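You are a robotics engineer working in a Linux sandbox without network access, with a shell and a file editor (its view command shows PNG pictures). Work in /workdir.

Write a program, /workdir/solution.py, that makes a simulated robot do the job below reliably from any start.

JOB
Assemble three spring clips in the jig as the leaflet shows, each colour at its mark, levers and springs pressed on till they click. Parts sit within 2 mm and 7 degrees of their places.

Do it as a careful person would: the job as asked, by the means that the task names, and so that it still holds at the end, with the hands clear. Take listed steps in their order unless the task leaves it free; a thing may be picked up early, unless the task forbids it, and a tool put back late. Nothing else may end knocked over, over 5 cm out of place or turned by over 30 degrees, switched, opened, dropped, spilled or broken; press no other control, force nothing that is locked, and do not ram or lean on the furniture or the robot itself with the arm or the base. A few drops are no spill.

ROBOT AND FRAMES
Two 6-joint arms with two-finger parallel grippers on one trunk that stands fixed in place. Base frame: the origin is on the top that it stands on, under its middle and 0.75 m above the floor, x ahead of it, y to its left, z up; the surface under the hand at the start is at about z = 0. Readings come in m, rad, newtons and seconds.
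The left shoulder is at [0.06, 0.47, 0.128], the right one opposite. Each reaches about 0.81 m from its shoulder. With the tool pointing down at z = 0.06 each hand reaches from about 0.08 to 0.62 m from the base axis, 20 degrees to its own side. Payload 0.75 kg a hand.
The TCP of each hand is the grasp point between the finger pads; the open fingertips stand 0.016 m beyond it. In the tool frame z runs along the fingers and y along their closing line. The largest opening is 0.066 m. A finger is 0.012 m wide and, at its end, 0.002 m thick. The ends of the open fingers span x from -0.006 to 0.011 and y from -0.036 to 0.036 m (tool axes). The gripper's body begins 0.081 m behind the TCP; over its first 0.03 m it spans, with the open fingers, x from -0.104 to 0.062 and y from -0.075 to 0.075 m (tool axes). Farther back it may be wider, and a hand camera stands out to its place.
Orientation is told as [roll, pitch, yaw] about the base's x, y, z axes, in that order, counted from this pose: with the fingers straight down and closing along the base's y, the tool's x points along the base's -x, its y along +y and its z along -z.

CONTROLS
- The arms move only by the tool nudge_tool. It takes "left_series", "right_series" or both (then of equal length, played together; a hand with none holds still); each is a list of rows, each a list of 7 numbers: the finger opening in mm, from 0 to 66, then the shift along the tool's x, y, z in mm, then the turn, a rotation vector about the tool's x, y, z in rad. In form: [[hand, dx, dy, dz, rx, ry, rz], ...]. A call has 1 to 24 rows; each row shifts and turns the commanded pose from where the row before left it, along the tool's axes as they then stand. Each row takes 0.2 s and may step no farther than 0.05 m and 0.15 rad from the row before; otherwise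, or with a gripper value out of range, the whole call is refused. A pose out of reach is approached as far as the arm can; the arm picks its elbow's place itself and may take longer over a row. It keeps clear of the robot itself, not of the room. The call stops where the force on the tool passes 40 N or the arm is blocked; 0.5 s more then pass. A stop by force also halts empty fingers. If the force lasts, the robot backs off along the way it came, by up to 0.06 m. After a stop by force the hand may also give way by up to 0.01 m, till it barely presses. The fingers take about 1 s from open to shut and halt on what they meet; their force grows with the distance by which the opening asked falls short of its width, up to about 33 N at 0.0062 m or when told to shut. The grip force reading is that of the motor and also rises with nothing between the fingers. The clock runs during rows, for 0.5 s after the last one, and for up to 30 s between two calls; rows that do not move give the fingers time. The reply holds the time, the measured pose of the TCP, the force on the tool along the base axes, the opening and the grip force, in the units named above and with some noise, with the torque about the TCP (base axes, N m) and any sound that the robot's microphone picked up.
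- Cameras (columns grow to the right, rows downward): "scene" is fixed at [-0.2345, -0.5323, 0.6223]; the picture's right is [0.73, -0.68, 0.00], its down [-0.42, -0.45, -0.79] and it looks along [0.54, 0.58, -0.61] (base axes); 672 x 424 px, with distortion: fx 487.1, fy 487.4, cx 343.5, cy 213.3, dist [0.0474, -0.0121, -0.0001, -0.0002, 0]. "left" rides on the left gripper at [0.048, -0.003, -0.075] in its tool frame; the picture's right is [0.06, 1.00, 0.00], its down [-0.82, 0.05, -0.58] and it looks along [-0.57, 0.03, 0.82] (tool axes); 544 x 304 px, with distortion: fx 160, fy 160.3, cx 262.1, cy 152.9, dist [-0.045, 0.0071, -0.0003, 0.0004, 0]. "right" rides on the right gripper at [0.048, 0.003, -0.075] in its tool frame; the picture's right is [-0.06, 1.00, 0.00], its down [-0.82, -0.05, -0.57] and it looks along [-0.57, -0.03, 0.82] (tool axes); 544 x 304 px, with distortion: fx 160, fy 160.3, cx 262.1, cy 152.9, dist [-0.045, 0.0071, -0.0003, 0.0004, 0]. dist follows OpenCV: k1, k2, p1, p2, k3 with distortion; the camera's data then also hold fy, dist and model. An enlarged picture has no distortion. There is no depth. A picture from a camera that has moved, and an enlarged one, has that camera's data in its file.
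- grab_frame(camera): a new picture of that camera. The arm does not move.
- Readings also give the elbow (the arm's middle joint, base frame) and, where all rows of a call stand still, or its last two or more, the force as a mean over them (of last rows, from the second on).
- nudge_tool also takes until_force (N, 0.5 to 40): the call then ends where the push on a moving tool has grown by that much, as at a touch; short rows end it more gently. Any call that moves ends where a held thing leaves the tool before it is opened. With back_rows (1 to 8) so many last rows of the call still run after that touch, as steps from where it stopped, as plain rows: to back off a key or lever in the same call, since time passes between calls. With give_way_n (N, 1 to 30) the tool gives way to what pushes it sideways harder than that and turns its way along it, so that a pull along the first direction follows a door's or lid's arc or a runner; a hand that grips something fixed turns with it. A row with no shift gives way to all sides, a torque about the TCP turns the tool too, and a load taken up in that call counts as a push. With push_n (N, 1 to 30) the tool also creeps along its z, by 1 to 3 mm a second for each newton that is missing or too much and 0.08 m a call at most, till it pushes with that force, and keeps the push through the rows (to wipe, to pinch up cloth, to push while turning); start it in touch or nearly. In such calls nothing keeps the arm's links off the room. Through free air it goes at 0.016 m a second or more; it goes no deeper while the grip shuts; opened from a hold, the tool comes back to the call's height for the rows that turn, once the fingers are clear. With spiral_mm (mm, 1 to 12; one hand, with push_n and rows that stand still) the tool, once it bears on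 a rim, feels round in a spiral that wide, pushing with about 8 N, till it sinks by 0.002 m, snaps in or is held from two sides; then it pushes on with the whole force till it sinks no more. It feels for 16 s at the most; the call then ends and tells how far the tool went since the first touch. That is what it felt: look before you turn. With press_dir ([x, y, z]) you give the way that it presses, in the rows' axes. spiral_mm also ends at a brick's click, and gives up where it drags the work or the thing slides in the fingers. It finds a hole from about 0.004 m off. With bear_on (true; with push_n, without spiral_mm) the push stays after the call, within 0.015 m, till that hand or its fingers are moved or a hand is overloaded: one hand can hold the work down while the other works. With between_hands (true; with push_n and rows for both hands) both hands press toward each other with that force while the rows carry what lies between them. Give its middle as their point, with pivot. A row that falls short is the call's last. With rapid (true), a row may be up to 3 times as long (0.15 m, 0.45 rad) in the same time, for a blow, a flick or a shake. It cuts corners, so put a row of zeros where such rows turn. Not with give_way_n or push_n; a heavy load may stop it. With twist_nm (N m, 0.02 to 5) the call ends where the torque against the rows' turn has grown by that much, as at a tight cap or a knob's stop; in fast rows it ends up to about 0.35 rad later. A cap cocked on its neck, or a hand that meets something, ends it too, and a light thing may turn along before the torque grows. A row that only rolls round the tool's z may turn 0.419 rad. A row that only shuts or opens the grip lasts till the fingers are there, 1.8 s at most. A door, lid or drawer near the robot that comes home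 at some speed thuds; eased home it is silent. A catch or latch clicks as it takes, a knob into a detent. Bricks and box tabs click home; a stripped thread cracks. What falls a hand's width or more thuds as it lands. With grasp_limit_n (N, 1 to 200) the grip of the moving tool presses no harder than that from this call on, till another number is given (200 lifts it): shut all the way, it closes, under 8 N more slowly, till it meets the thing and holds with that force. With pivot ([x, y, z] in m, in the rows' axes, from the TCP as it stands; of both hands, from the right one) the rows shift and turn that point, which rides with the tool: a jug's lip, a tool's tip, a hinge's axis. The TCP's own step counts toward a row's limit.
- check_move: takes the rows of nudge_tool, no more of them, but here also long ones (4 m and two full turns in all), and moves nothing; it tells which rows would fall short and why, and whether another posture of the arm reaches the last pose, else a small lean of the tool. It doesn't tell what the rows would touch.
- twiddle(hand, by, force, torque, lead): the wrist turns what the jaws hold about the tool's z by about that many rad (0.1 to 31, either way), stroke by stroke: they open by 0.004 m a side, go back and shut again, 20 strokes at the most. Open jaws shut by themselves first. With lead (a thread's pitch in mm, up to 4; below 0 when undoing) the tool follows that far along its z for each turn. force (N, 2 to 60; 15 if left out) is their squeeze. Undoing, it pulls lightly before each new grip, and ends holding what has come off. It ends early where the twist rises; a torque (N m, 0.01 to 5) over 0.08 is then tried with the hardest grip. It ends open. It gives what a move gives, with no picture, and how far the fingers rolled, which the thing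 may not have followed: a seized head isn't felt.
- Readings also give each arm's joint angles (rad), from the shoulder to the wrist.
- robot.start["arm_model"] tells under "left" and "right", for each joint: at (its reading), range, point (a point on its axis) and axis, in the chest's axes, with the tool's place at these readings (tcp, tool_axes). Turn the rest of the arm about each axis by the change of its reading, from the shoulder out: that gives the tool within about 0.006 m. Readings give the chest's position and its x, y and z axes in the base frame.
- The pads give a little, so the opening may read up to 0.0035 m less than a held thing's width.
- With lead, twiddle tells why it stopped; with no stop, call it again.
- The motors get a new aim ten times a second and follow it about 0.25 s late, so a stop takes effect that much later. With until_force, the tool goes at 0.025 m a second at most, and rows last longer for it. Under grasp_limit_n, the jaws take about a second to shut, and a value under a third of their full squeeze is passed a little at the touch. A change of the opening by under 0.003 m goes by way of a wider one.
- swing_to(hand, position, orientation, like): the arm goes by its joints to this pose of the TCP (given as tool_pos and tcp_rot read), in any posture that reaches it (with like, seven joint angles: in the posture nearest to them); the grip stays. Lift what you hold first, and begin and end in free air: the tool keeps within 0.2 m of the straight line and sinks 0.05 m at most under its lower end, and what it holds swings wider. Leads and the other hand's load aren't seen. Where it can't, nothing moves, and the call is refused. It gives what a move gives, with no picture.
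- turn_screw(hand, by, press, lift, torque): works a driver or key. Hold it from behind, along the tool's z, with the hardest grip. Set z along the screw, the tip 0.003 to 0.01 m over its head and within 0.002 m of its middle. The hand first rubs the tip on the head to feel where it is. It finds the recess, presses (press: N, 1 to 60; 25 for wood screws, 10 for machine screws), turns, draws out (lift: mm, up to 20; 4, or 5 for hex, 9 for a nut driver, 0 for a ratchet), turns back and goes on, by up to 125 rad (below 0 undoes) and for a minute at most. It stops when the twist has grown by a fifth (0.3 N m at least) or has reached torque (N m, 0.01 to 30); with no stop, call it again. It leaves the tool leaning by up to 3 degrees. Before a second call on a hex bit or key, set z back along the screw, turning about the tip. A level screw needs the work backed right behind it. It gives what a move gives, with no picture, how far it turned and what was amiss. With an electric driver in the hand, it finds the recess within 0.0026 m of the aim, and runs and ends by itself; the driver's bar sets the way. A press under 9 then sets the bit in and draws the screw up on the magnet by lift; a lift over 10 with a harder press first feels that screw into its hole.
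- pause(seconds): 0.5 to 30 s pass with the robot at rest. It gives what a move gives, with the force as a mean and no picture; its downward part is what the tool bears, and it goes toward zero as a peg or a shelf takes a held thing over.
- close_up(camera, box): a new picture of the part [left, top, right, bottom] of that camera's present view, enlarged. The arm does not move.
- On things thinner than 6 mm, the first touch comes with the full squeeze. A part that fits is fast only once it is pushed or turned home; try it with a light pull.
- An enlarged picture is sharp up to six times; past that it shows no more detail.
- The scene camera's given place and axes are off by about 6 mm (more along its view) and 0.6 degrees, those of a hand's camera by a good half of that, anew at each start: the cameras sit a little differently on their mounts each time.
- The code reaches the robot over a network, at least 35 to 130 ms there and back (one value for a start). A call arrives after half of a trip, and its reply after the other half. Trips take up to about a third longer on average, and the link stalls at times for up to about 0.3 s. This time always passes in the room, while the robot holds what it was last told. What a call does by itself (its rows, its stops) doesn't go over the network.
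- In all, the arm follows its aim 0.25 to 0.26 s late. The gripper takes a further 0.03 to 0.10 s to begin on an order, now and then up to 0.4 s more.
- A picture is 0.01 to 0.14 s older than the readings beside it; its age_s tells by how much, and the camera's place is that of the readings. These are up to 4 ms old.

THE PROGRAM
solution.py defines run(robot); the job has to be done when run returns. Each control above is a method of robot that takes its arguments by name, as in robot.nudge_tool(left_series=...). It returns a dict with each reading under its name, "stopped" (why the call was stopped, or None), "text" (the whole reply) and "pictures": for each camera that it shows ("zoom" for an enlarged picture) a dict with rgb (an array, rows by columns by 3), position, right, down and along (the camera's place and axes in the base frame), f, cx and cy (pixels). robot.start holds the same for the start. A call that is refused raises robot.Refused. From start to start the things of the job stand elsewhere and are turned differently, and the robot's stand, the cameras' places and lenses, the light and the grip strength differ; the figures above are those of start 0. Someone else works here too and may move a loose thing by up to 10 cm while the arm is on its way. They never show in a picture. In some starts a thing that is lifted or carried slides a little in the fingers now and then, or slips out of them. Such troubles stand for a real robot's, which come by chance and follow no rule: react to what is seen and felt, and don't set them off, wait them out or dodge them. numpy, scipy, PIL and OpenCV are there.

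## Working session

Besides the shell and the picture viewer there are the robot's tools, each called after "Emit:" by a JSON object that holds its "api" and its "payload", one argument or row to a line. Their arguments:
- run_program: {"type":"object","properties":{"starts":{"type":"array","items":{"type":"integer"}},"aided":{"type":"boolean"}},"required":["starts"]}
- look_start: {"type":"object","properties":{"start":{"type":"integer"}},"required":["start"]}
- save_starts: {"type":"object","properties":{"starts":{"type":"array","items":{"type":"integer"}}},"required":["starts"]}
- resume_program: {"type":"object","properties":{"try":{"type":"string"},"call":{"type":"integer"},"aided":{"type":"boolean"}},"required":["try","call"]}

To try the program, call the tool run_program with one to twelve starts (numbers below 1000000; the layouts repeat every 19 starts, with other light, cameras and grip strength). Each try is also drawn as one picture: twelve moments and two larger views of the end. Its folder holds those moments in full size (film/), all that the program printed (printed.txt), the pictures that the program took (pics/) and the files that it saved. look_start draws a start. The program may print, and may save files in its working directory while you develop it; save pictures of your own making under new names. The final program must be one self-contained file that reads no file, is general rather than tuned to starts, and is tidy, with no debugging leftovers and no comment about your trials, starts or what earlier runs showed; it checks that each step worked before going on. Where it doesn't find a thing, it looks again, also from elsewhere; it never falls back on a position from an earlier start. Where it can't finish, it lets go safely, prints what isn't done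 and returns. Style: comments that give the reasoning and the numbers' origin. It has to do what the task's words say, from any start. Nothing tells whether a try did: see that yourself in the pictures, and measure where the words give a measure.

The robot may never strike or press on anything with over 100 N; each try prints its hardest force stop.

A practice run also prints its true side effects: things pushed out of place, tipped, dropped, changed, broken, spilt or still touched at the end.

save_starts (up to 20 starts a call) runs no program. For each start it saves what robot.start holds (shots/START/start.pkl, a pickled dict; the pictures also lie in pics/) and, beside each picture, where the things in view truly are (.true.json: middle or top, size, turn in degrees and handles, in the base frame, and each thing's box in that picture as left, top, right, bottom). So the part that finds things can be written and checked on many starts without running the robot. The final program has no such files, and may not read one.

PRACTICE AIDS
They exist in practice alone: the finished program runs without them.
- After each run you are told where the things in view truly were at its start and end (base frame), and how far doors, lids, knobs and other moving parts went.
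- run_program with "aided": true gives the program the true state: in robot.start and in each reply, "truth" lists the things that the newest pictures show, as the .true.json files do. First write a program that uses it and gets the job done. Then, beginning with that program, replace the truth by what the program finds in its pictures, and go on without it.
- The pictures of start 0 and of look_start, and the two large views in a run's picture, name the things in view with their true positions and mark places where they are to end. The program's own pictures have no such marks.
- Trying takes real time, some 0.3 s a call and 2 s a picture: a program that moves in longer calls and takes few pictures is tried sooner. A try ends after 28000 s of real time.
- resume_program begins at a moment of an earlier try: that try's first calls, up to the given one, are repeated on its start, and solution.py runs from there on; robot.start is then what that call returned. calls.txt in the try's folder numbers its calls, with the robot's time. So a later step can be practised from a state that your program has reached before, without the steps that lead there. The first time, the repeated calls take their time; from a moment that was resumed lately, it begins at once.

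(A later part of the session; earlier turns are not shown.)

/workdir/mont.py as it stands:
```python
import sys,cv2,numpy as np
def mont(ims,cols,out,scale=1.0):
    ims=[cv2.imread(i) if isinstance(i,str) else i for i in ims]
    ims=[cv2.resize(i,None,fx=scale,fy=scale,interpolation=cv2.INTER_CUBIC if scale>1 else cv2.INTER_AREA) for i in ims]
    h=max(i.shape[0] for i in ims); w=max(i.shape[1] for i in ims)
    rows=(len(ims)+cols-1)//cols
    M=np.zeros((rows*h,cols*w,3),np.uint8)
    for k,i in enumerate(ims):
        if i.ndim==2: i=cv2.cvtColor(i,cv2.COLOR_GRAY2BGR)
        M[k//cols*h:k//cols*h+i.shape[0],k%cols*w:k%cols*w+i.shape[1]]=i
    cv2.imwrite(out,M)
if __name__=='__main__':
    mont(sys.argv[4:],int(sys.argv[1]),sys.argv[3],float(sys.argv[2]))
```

View /workdir/v/a.png

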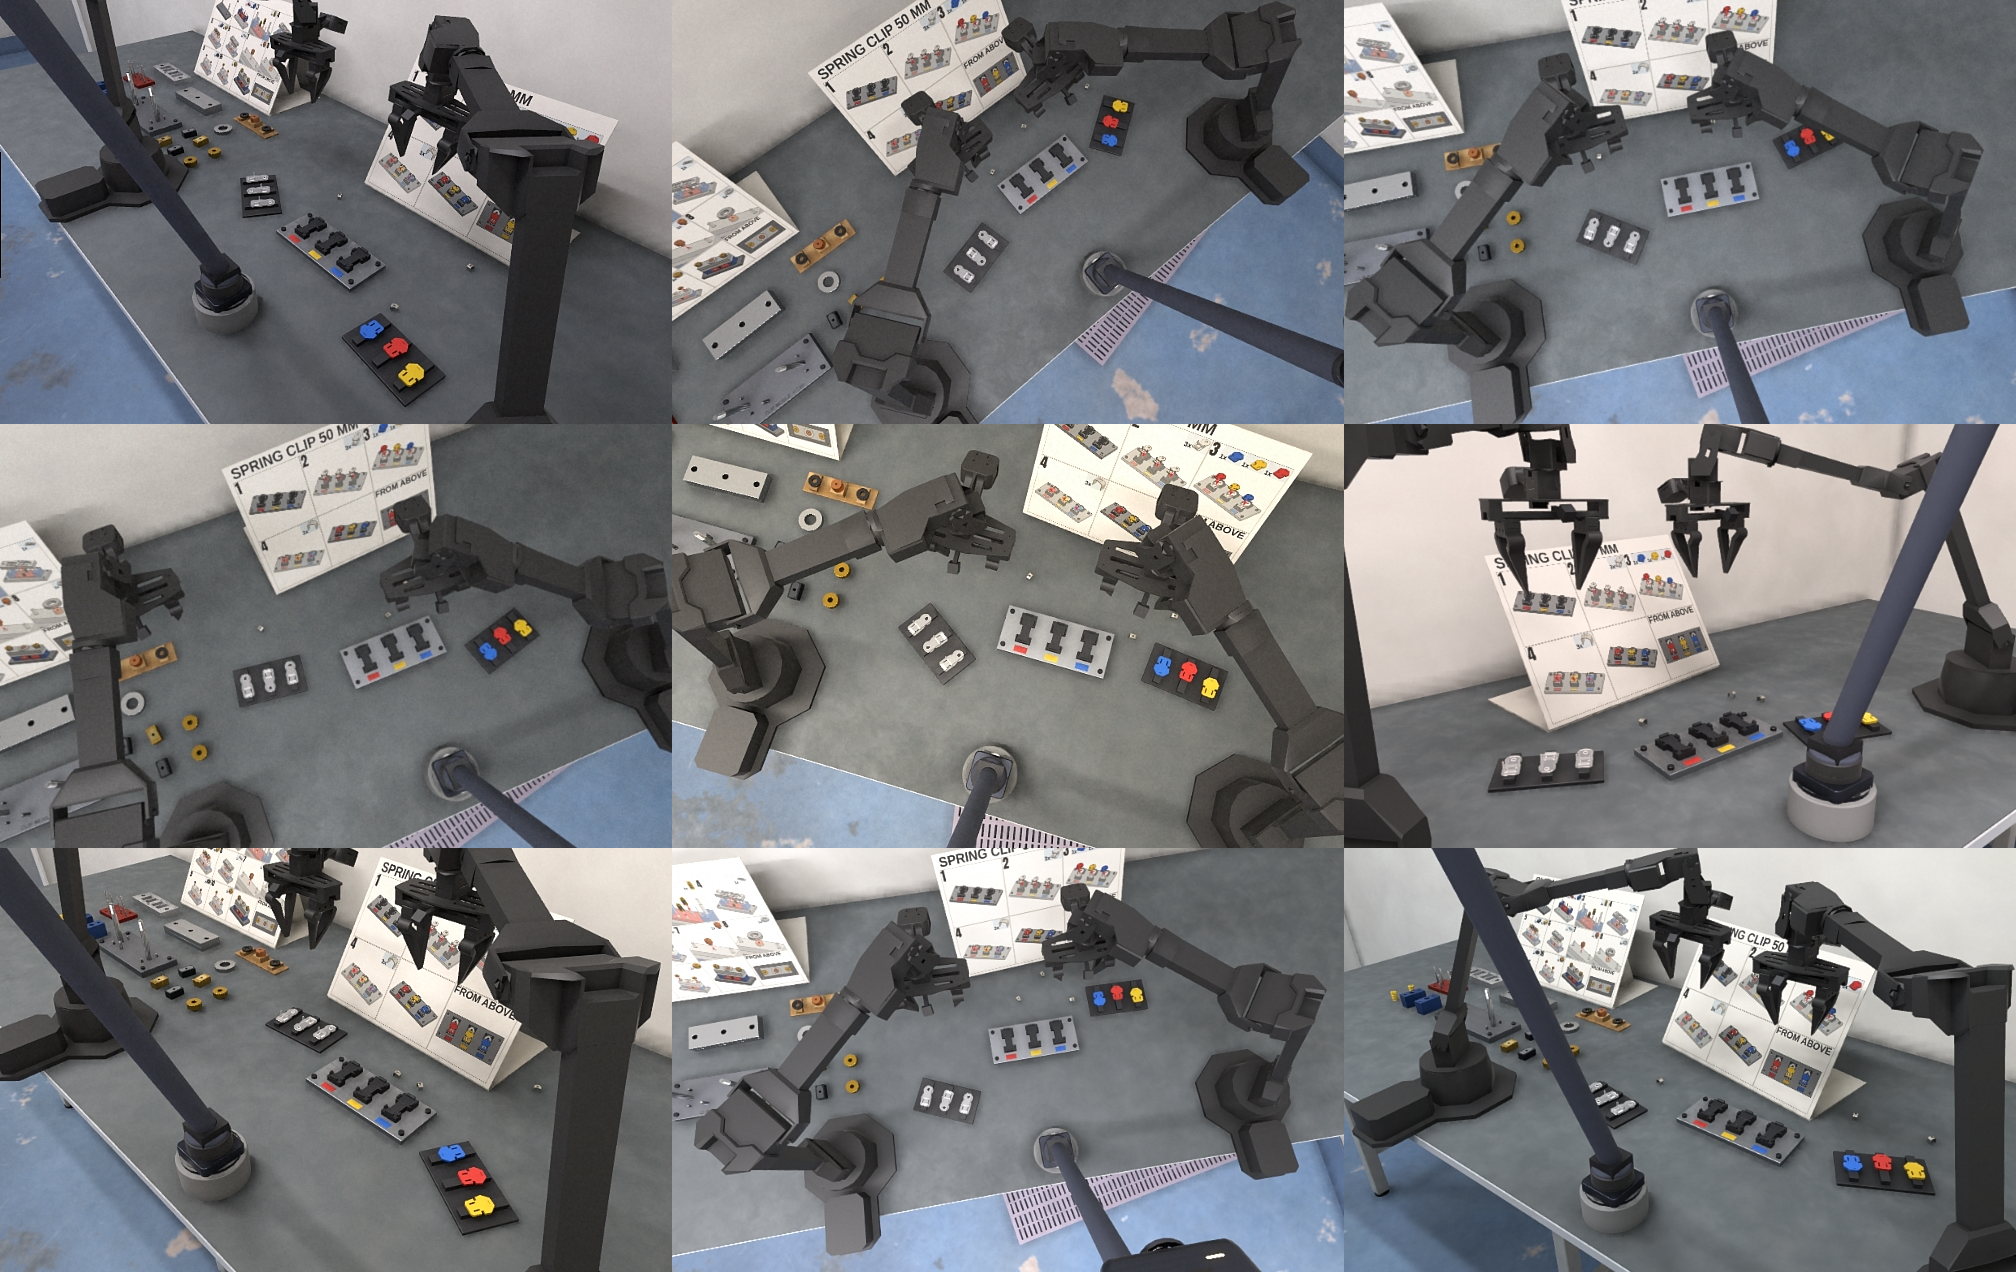

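View /workdir/v/b.png

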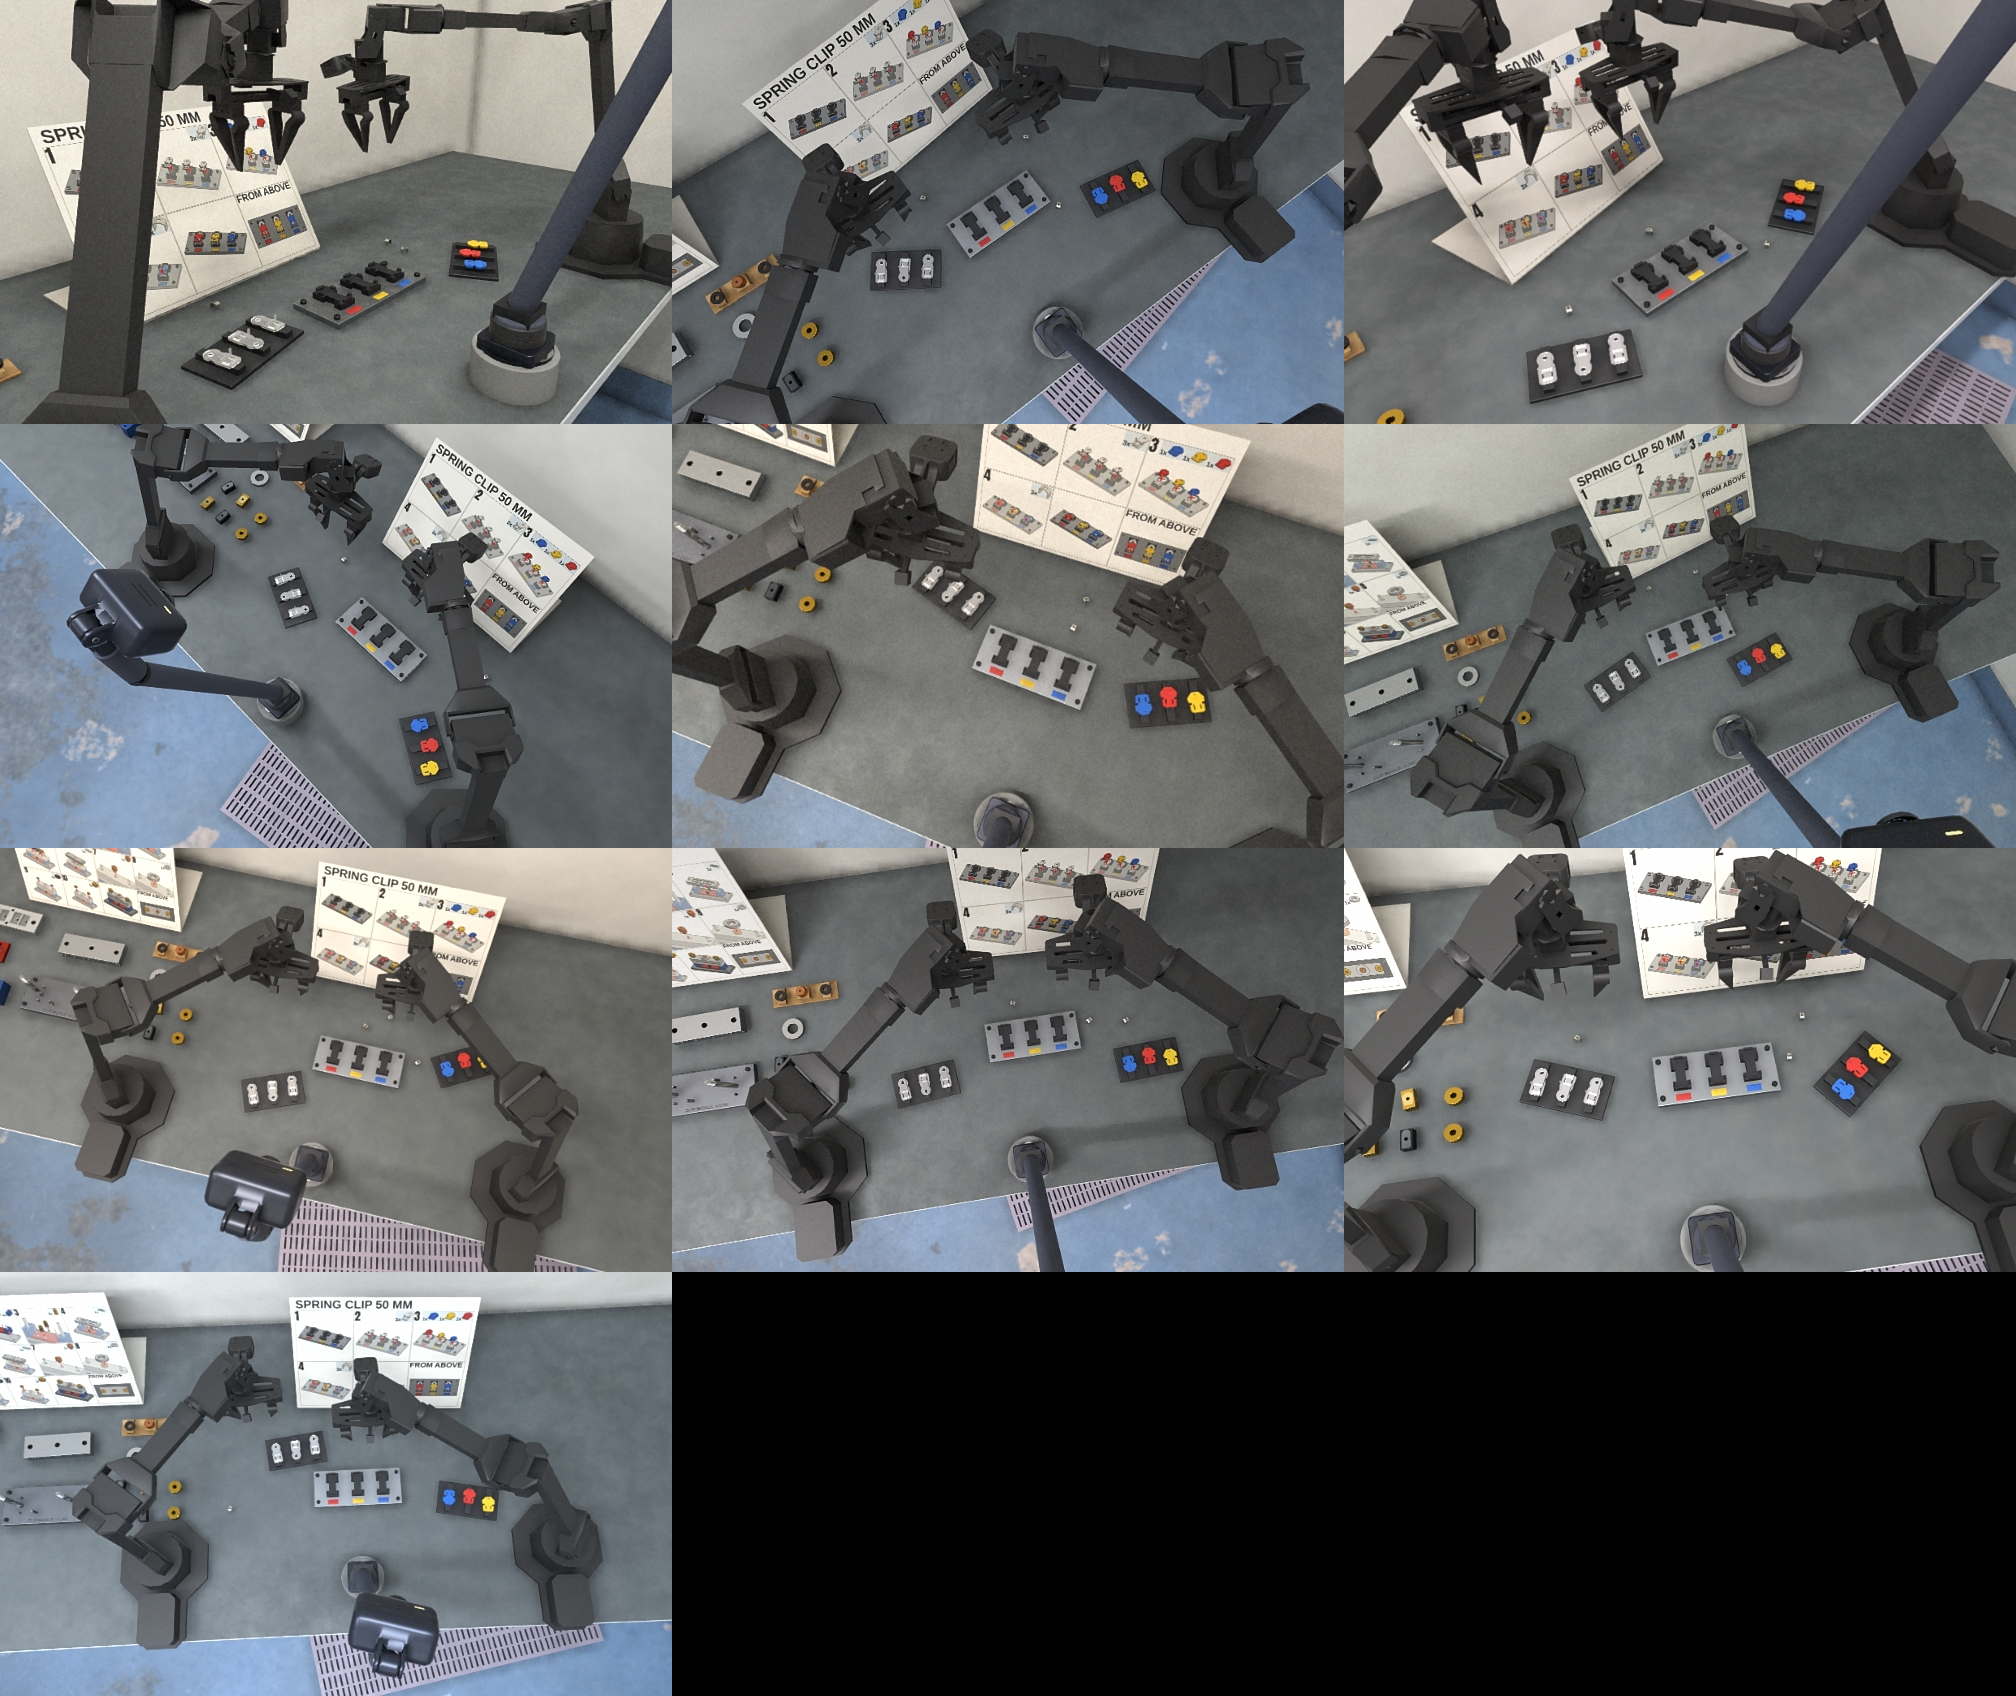

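```bash
cd /workdir; cat > solution.py <<'E'
import numpy as np, cv2, pickle
from scipy.spatial.transform import Rotation as Rot
R0=np.diag([-1.,1,-1])
def rot(rpy): return Rot.from_euler('xyz',rpy).as_matrix()@R0
def save(name,p):
    cv2.imwrite(name+'.png',p['rgb'][:,:,::-1])
    pickle.dump(p,open(name+'.pkl','wb'))
def run(robot):
    st=robot.start
    print(st.get('truth'))
    cur={h:(np.array(st[h+'_tool_pos']),rot(st[h+'_tcp_rot'])) for h in('left','right')}
    def go(h,p,R,g=66):
        p0,Ra=cur[h]; p=np.array(p,float)
        rv=Rot.from_matrix(Ra.T@R).as_rotvec()
        n=int(max(2,np.ceil(np.linalg.norm(p-p0)/0.03),np.ceil(np.linalg.norm(rv)/0.14)))
        rows=[];Rk=Ra
        for k in range(n):
            rows.append([g,*(Rk.T@(p-p0)/n*1000),*(rv/n)]); Rk=Rk@Rot.from_rotvec(rv/n).as_matrix()
        r=robot.nudge_tool(**{h+'_series':[[float(x) for x in w] for w in rows]})
        cur[h]=(p,R)
        print(h,p,'->',r[h+'_tool_pos'],r[h+'_tcp_rot'],r['stopped'],list(r.get('pictures',{})),r['t'])
        return r
    r=go('left',[0.25,0.25,0.25],rot([0,0,0]))
    print(r['text'])
    r=go('right',[0.33,-0.07,0.22],rot([0,-0.6,0]))
    r=robot.grab_frame(camera='right'); print(r['text']); save('leaf',r['pictures']['right'])
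    for i,b in enumerate([[150,0,400,140],[150,100,400,240]]):
        r=robot.close_up(camera='right',box=b); p=r['pictures']['zoom']; print(r['text'],{k:(v if k!='rgb' else v.shape) for k,v in p.items()}); save(f'leafz{i}',p)
    r=go('right',[0.3,-0.3,0.25],rot([0,0,0]))
    for i,b in enumerate([[280,15,490,145],[290,30,390,90],[380,30,480,90],[290,85,390,145],[380,85,480,145]]):
        r=robot.close_up(camera='scene',box=b); p=r['pictures']['zoom']; print({k:(v if k!='rgb' else v.shape) for k,v in p.items()}); save(f'sz{i}',p)
E
```

```text
(no output)
```

Emit:
{"api": "run_program", "payload": {
  "starts": [18],
  "aided": true
}}

```text
start 18: the program ran to its end; ended at 7 s after 11 calls; force stops 0; side effects: none; picture: runs/003_start18/film.png
truly, at the start (base frame, m): large clip base middle [0.321, 0.198, 0.021], turned 10.0 degrees; large clip base middle [0.327, 0.15, 0.021], turned -175.0 degrees; large clip base middle [0.339, 0.103, 0.021], turned 6.0 degrees; red clip lever middle [0.187, -0.271, 0.017], turned -14.0 degrees; large clip spring middle [0.185, 0.315, 0.006], turned 73.0 degrees; yellow clip lever middle [0.165, -0.316, 0.017], turned -8.0 degrees; large clip spring middle [0.386, -0.049, 0.006], turned 135.0 degrees; blue clip lever middle [0.187, -0.222, 0.017], turned 171.0 degrees; large clip spring middle [0.367, -0.099, 0.006], turned -98.0 degrees; ribbed parts board middle [0.329, 0.15, 0.008], turned -82.0 degrees; leaflet middle [0.53, -0.071, 0.133], turned -93.0 degrees; thick black washer middle [0.41, 0.463, 0.016], turned -90.0 degrees; brass thumb nut middle [0.245, 0.45, 0.009], turned 90.0 degrees; ribbed parts board middle [0.179, -0.27, 0.008], turned -101.0 degrees; brass thumb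 nut middle [0.18, 0.45, 0.009], turned 90.0 degrees; copper sprue bush middle [0.41, 0.515, 0.019], turned -90.0 degrees
truly, at the end (base frame, m): large clip base middle [0.321, 0.198, 0.021], turned 10.0 degrees; large clip base middle [0.327, 0.15, 0.021], turned -175.0 degrees; large clip base middle [0.339, 0.103, 0.021], turned 6.0 degrees; red clip lever middle [0.187, -0.271, 0.017], turned -14.0 degrees; yellow clip lever middle [0.165, -0.316, 0.017], turned -8.0 degrees; large clip spring middle [0.386, -0.049, 0.006], turned 135.0 degrees; blue clip lever middle [0.187, -0.222, 0.017], turned 171.0 degrees; large clip spring middle [0.367, -0.099, 0.006], turned -98.0 degrees; ribbed parts board middle [0.179, -0.27, 0.008], turned -101.0 degrees; ribbed parts board middle [0.329, 0.15, 0.008], turned -82.0 degrees; brass thumb nut middle [0.245, 0.45, 0.009], turned 90.0 degrees; brass thumb nut middle [0.18, 0.45, 0.009], turned 90.0 degrees; thick black washer middle [0.41, 0.463, 0.016], turned -90.0 degrees; leaflet middle [0.53, -0.071, 0.133], turned -93.0 degrees; brass core insert middle [0.25, 0.525, 0.008], turned -80.0 degrees; black core insert middle [0.18, 0.525, 0.008], turned -87.0 degrees
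2, 0.009, 0.002]
right_wrist_force: [3.1, 3.8, 3.1]
right_moment: [-0.15, 0.04, -0.02]
right_finger_gap: 0.0659
right_finger_force: 0.0
right_joint angles: [1.103, 0.621, 0.0, 0.686, 0.002, 1.848, 1.101]
right_elbow: [0.16, -0.271, 0.3369]
left joints allow a turn about the tool's z of: [3.84, -2.094]
chest position: [-0.0001, -0.0001, 0.1279]
chest axes: [[1.0, 0.0, 0.0], [0.0, 1.0, 0.0], [0.0, 0.0, 1.0]]
right [ 0.33 -0.07  0.22] -> [0.3308, -0.068, 0.2106] [-0.017, -0.583, 0.009] None [] 3.0
taken
2.06 times; it has an f, cx and cy of its own {'position': array([ 0.2488, -0.0654,  0.2463]), 'right': array([0.0504, 0.9986, 0.0171]), 'down': array([ 0.363 , -0.0343,  0.9312]), 'along': array([ 0.9304, -0.0407, -0.3642]), 'f': 328.8, 'cx': 243.3, 'cy': 333.1, 'age_s': 0.094, 'rgb': (307, 544, 3)}
2.09 times; it has an f, cx and cy of its own {'position': array([ 0.2486, -0.0656,  0.2465]), 'right': array([0.0501, 0.9986, 0.0174]), 'down': array([ 0.3628, -0.0344,  0.9313]), 'along': array([ 0.9305, -0.0404, -0.364 ]), 'f': 334.8, 'cx': 242.9, 'cy': 115.7, 'age_s': 0.101, 'rgb': (307, 544, 3)}
right [ 0.3  -0.3   0.25] -> [0.3043, -0.2986, 0.2478] [0.005, 0.0, -0.001] None [] 5.6
{'position': array([-0.1272,  0.0432,  1.3576]), 'right': array([-0.0326, -0.9995,  0.    ]), 'down': array([-0.9672,  0.0316, -0.2521]), 'along': array([ 0.252 , -0.0082, -0.9677]), 'f': 1811.0, 'cx': 203.5, 'cy': 636.3, 'age_s': 0.097, 'rgb': (422, 672, 3)}
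{'position': array([-0.1272,  0.0432,  1.3576]), 'right': array([-0.0326, -0.9995,  0.    ]), 'down': array([-0.9672,  0.0316, -0.2521]), 'along': array([ 0.252 , -0.0082, -0.9677]), 'f': 3804.2, 'cx': 359.3, 'cy': 1239.8, 'age_s': 0.1, 'rgb': (422, 672, 3)}
{'position': array([-0.1272,  0.0432,  1.3576]), 'right': array([-0.0326, -0.9995,  0.    ]), 'down': array([-0.9672,  0.0316, -0.2521]), 'along': array([ 0.252 , -0.0082, -0.9677]), 'f': 3810.4, 'cx': -245.4, 'cy': 1240.1, 'age_s': 0.074, 'rgb': (422, 672, 3)}
{'position': array([-0.1272,  0.0432,  1.3576]), 'right': array([-0.0326, -0.9995,  0.    ]), 'down': array([-0.9672,  0.0316, -0.2521]), 'along': array([ 0.252 , -0.0082, -0.9677]), 'f': 3798.0, 'cx': 359.3, 'cy': 870.9, 'age_s': 0.077, 'rgb': (422, 672, 3)}
{'position': array([-0.1272,  0.0432,  1.3576]), 'right': array([-0.0326, -0.9995,  0.    ]), 'down': array([-0.9672,  0.0316, -0.2521]), 'along': array([ 0.252 , -0.0082, -0.9677]), 'f': 3807.3, 'cx': -245.8, 'cy': 871.9, 'age_s': 0.074, 'rgb': (422, 672, 3)}
```

```bash
cd /workdir; ls -R runs/003_start18; cat runs/003_start18/printed.txt | cut -c1-400 | head -40; cat runs/003_start18/calls.txt | cut -c1-200; cd runs/003_start18; python3 ../../mont.py 2 1.4 ../../v/a.png $(find . -name 'sz[1-4].png'|sort) $(find . -name 'leafz*.png'|sort)
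```

```text
runs/003_start18:
calls.txt
film
film.png
leaf.pkl
leaf.png
leafz0.pkl
leafz0.png
leafz1.pkl
leafz1.png
pics
printed.txt
solution.py
sz0.pkl
sz0.png
sz1.pkl
sz1.png
sz2.pkl
sz2.png
sz3.pkl
sz3.png
sz4.pkl
sz4.png

runs/003_start18/film:
00_0s.png
01_0s.png
02_0s.png
03_6s.png
04_6s.png
05_6s.png
06_6s.png
07_6s.png
08_6s.png
09_7s.png
10_7s.png
11_7s.png

runs/003_start18/pics:
000_left.json
000_left.png
000_right.json
000_right.png
000_scene.json
000_scene.png
003_right.json
003_right.png
004_zoom.json
004_zoom.png
005_zoom.json
005_zoom.png
008_zoom.json
008_zoom.png
009_zoom.json
009_zoom.png
010_zoom.json
010_zoom.png
011_zoom.json
011_zoom.png
012_zoom.json
012_zoom.png
[{'name': 'large clip base', 'centre': [0.321, 0.198, 0.021], 'size': [0.05, 0.022, 0.011], 'yaw': 10.0, 'tilt': 0, 'foot_top_z': [0.015, 0.026]}, {'name': 'large clip base', 'centre': [0.327, 0.15, 0.021], 'size': [0.05, 0.022, 0.011], 'yaw': -175.0, 'tilt': 0, 'foot_top_z': [0.015, 0.026]}, {'name': 'large clip base', 'centre': [0.339, 0.103, 0.021], 'size': [0.05, 0.022, 0.011], 'yaw': 6.0, 'ti
left [0.25 0.25 0.25] -> [0.2545, 0.2476, 0.248] [0.009, 0.002, 0.0] None [] 1.4
t: 1.4
left_tool_pos: [0.2545, 0.2476, 0.248]
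left_tcp_rot: [0.009, 0.002, 0.0]
left_wrist_force: [4.7, -5.0, 3.0]
left_moment: [-0.15, -0.17, -0.03]
left_finger_gap: 0.0659
left_finger_force: 0.0
left_joint angles: [0.853, -0.204, 0.0, 1.73, -0.003, 1.625, 0.852]
left_elbow: [0.0581, 0.472, 0.4341]
right_tool_pos: [0.2893, -0.0147, 0.2156]
right_tcp_rot: [-0.012, 0.009, 0.002]
right_wrist_force: [3.1, 3.8, 3.1]
right_moment: [-0.15, 0.04, -0.02]
right_finger_gap: 0.0659
right_finger_force: 0.0
right_joint angles: [1.103, 0.621, 0.0, 0.686, 0.002, 1.848, 1.101]
right_elbow: [0.16, -0.271, 0.3369]
left joints allow a turn about the tool's z of: [3.84, -2.094]
chest position: [-0.0001, -0.0001, 0.1279]
chest axes: [[1.0, 0.0, 0.0], [0.0, 1.0, 0.0], [0.0, 0.0, 1.0]]
right [ 0.33 -0.07  0.22] -> [0.3308, -0.068, 0.2106] [-0.017, -0.583, 0.009] None [] 3.0
taken
2.06 times; it has an f, cx and cy of its own {'position': array([ 0.2488, -0.0654,  0.2463]), 'right': array([0.0504, 0.9986, 0.0171]), 'down': array([ 0.363 , -0.0343,  0.9312]), 'along': array([ 0.9304, -0.0407, -0.3642]), 'f': 328.8, 'cx': 243.3, 'cy': 333.1, 'age_s': 0.094, 'rgb': (307, 544, 3)}
2.09 times; it has an f, cx and cy of its own {'position': array([ 0.2486, -0.0656,  0.2465]), 'right': array([0.0501, 0.9986, 0.0174]), 'down': array([ 0.3628, -0.0344,  0.9313]), 'along': array([ 0.9305, -0.0404, -0.364 ]), 'f': 334.8, 'cx': 242.9, 'cy': 115.7, 'age_s': 0.101, 'rgb': (307, 544, 3)}
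right [ 0.3  -0.3   0.25] -> [0.3043, -0.2986, 0.2478] [0.005, 0.0, -0.001] None [] 5.6
{'position': array([-0.1272,  0.0432,  1.3576]), 'right': array([-0.0326, -0.9995,  0.    ]), 'down': array([-0.9672,  0.0316, -0.2521]), 'along': array([ 0.252 , -0.0082, -0.9677]), 'f': 1811.0, 'cx': 203.5, 'cy': 636.3, 'age_s': 0.097, 'rgb': (422, 672, 3)}
{'position': array([-0.1272,  0.0432,  1.3576]), 'right': array([-0.0326, -0.9995,  0.    ]), 'down': array([-0.9672,  0.0316, -0.2521]), 'along': array([ 0.252 , -0.0082, -0.9677]), 'f': 3804.2, 'cx': 359.3, 'cy': 1239.8, 'age_s': 0.1, 'rgb': (422, 672, 3)}
{'position': array([-0.1272,  0.0432,  1.3576]), 'right': array([-0.0326, -0.9995,  0.    ]), 'down': array([-0.9672,  0.0316, -0.2521]), 'along': array([ 0.252 , -0.0082, -0.9677]), 'f': 3810.4, 'cx': -245.4, 'cy': 1240.1, 'age_s': 0.074, 'rgb': (422, 672, 3)}
{'position': array([-0.1272,  0.0432,  1.3576]), 'right': array([-0.0326, -0.9995,  0.    ]), 'down': array([-0.9672,  0.0316, -0.2521]), 'along': array([ 0.252 , -0.0082, -0.9677]), 'f': 3798.0, 'cx': 359.3, 'cy': 870.9, 'age_s': 0.077, 'rgb': (422, 672, 3)}
{'position': array([-0.1272,  0.0432,  1.3576]), 'right': array([-0.0326, -0.9995,  0.    ]), 'down': array([-0.9672,  0.0316, -0.2521]), 'along': array([ 0.252 , -0.0082, -0.9677]), 'f': 3807.3, 'cx': -245.8, 'cy': 871.9, 'age_s': 0.074, 'rgb': (422, 672, 3)}
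1 1.4 s nudge_tool
2 3.0 s nudge_tool
3 3.1 s grab_frame
4 3.2 s close_up
5 3.4 s close_up
6 5.6 s nudge_tool
7 5.7 s close_up
8 6.1 s close_up
9 6.2 s close_up
10 6.4 s close_up
11 6.5 s close_up
```

View /workdir/v/a.png

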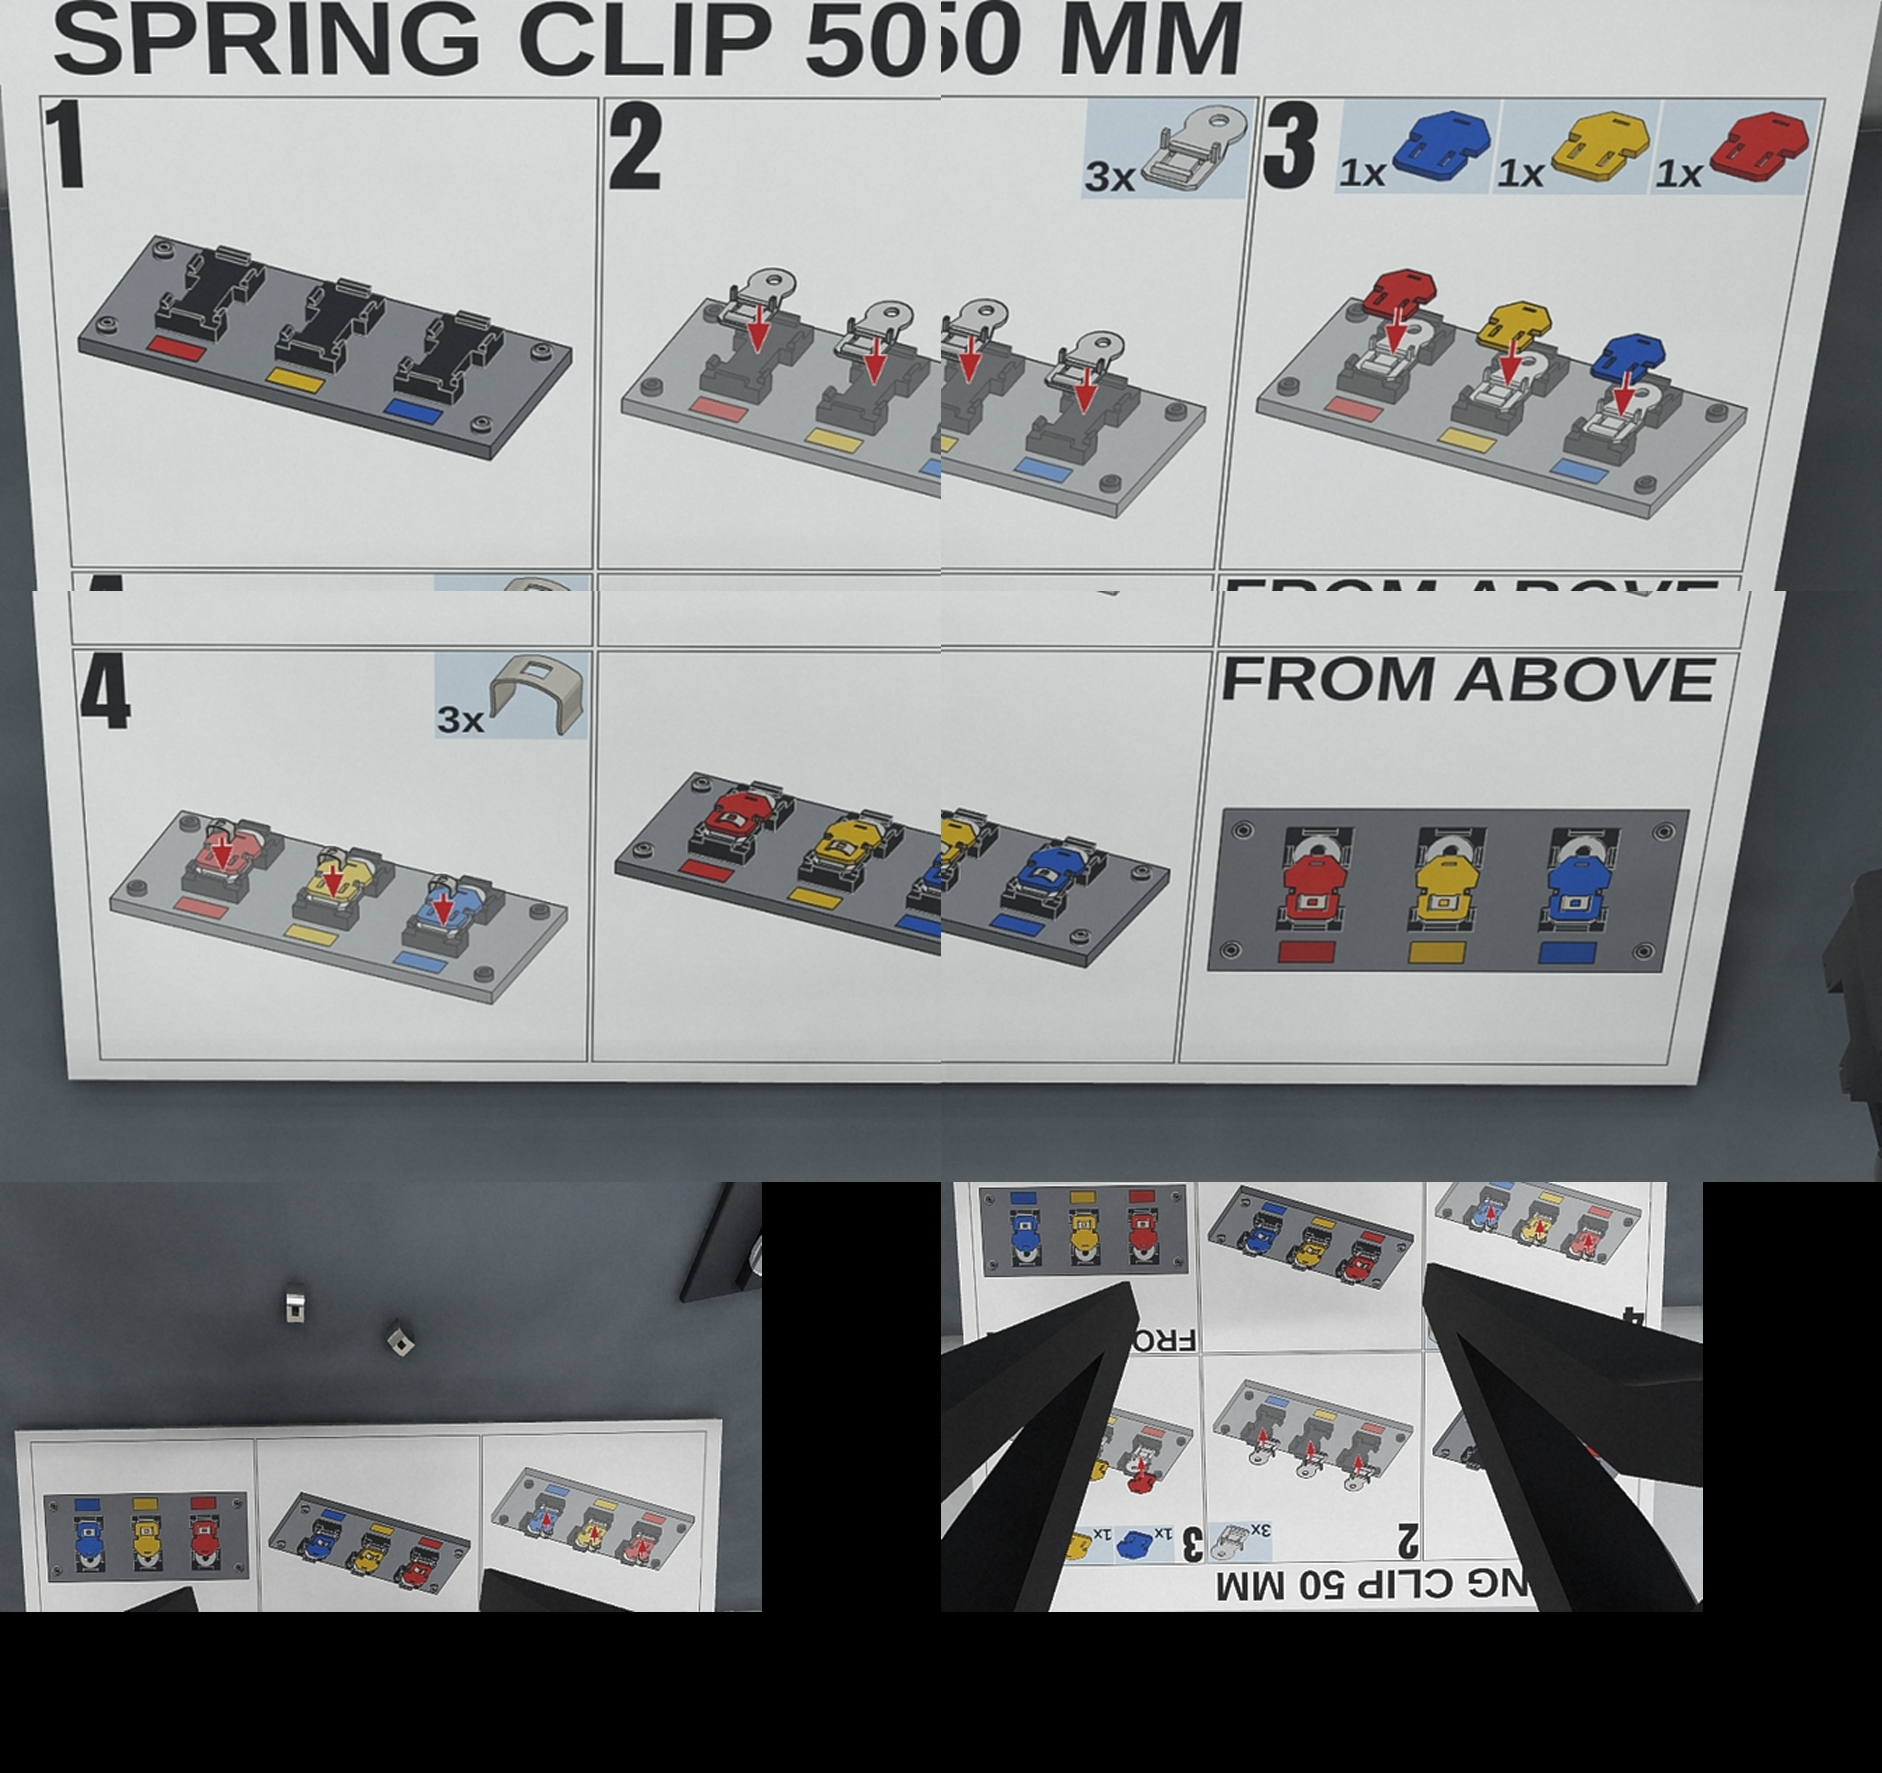

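View /workdir/runs/003_start18/film.png

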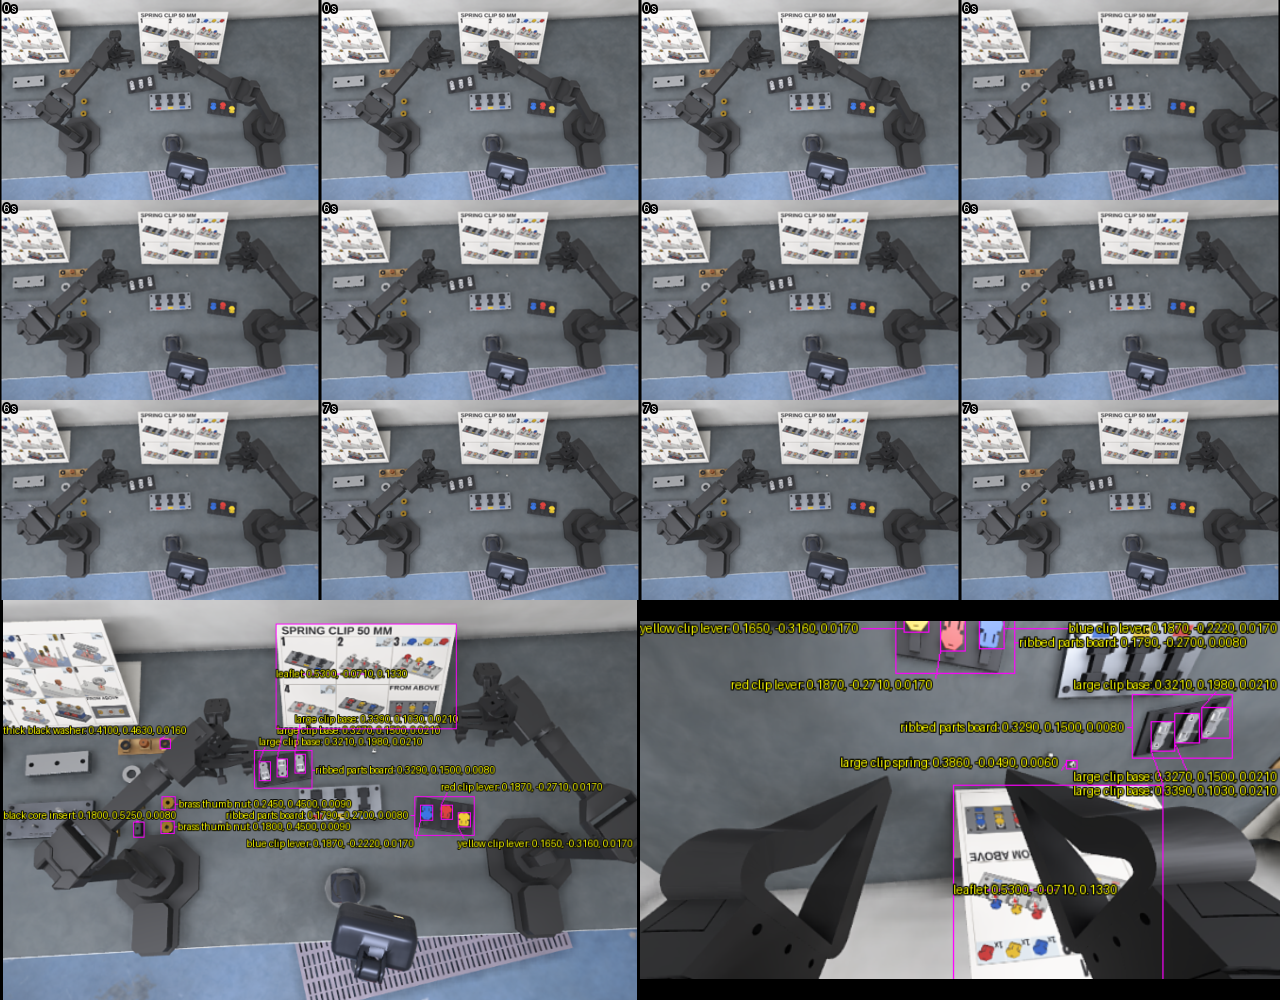

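```bash
cd /workdir
cat > devlib.py <<'E'
import numpy as np, cv2, pickle, time
from scipy.spatial.transform import Rotation as Rot
np.set_printoptions(precision=4,suppress=True,linewidth=160)
R0=np.diag([-1.,1,-1])
def rot(rpy): return Rot.from_euler('xyz',rpy).as_matrix()@R0
def save(name,p):
    cv2.imwrite(name+'.png',p['rgb'][:,:,::-1])
    pickle.dump(p,open(name+'.pkl','wb'))
def proj(p,X):
    d=np.array(X)-p['position']; z=d@p['along']
    x,y=d@p['right']/z,d@p['down']/z
    if 'dist' in p:
        r2=x*x+y*y; k=1+p['dist'][0]*r2+p['dist'][1]*r2*r2; x,y=x*k,y*k
    return np.array([p['cx']+p['f']*x,p['cy']+p['f']*y])
class Dev:
    def __init__(s,robot):
        s.robot=robot; st=robot.start; s.last=st
        s.cur={h:(np.array(st[h+'_tool_pos']),rot(st[h+'_tcp_rot'])) for h in('left','right')}
        s.g={'left':66,'right':66}
    def go(s,h,p,R=None,g=None,step=0.03,hold=0,verbose=True,**kw):
        p0,Ra=s.cur[h]; p=np.array(p,float)
        if R is None: R=Ra
        if g is None: g=s.g[h]
        s.g[h]=g
        rv=Rot.from_matrix(Ra.T@R).as_rotvec()
        n=int(max(1,np.ceil(np.linalg.norm(p-p0)/step),np.ceil(np.linalg.norm(rv)/0.14)))
        rows=[];Rk=Ra
        for k in range(n):
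            rows.append([g,*(Rk.T@(p-p0)/n*1000),*(rv/n)]); Rk=Rk@Rot.from_rotvec(rv/n).as_matrix()
        rows+=[[g,0,0,0,0,0,0]]*hold
        for i in range(0,len(rows),24):
            r=s.robot.nudge_tool(**{h+'_series':[[float(x) for x in w] for w in rows[i:i+24]]},**kw)
        s.cur[h]=(p,R); s.last=r
        if verbose: print(h,p,'->',r[h+'_tool_pos'],r[h+'_tcp_rot'],r[h+'_wrist_force'],r['stopped'],r['t'])
        return r
    def frame(s,h,name=None):
        r=s.robot.grab_frame(camera=h); p=r['pictures'][h]; p['read']={k:v for k,v in r.items() if k!='pictures'}
        if name: save(name,p)
        return p
    def zoom(s,h,uv,z,name=None):
        w,hh=(544/z,304/z) if h!='scene' else (672/z,424/z)
        r=s.robot.close_up(camera=h,box=[int(round(v)) for v in(uv[0]-w/2,uv[1]-hh/2,uv[0]+w/2,uv[1]+hh/2)]); p=r['pictures']['zoom']; p['read']={k:v for k,v in r.items() if k!='pictures'}
        if name: save(name,p)
        return p
E
cat > exp.py <<'E'
def run(robot):
    d=Dev(robot)
    d.go('right',[0.3,-0.3,0.2],rot([0,0,0]))
    def views(h,name,X,lst):
        X=np.array(X)
        for i,(yaw,pitch,back,z,zoom) in enumerate(lst):
            R=rot([0,pitch,yaw]); f=np.array([np.cos(yaw),np.sin(yaw),0])
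            d.go(h,np.array([X[0],X[1],z])-f*back,R,hold=2)
            p=d.frame(h,f'{name}{i}f')
            d.zoom(h,proj(p,X),zoom,f'{name}{i}z')
    views('left','base',[0.327,0.15,0.02],[(0.1,0,-0.048,0.06,3.5),(0.1,0,0.02,0.06,4),(-1.47,0,-0.048,0.06,4),(-1.47,0,0.04,0.06,5),(-1.47,-0.5,0.05,0.06,5),(-0.7,-0.3,0.03,0.06,5)])
    d.go('left',[0.25,0.25,0.15],rot([0,0,0]))
    views('left','spr',[0.185,0.315,0.006],[(-0.3,0,-0.048,0.03,6),(-0.3,0,0.03,0.03,6),(-1.87,0,0.03,0.03,6),(-1.87,-0.5,0.04,0.04,6),(-1.1,-0.3,0.03,0.04,6)])
    d.go('left',[0.25,0.25,0.2],rot([0,0,0]))
    views('right','lev',[0.187,-0.271,0.017],[(-0.24,0,-0.048,0.05,4),(1.33,0,-0.048,0.05,4),(1.33,0,0.04,0.05,5),(0.5,-0.3,0.03,0.06,5)])
    d.go('right',[0.25,-0.1,0.15],rot([0,0,0]))
    views('right','jig',[0.225,0.0,0.02],[(0,0,-0.048,0.13,2.5),(0,0,-0.048,0.06,2.5),(0,0,0.02,0.06,3),(1.57,0,-0.048,0.06,3.5),(1.57,0,0.04,0.07,4),(1.57,-0.5,0.05,0.07,4),(0.7,-0.3,0.03,0.07,4)])
E
cat devlib.py exp.py > solution.py
python3 - <<'E'
import pickle,numpy as np
p=pickle.load(open('shots/18/start.pkl','rb'))['pictures']['scene']
for u,v in [(357,214),(357,212)]:
    d=p['along']+p['right']*(u-p['cx'])/p['f']+p['down']*(v-p['cy'])/p['f']
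    print(p['position']+d*(0.02-p['position'][2])/d[2])
E
```

```text
[ 0.21827857 -0.00111164  0.02      ]
[ 0.22333799 -0.00130745  0.02      ]
```

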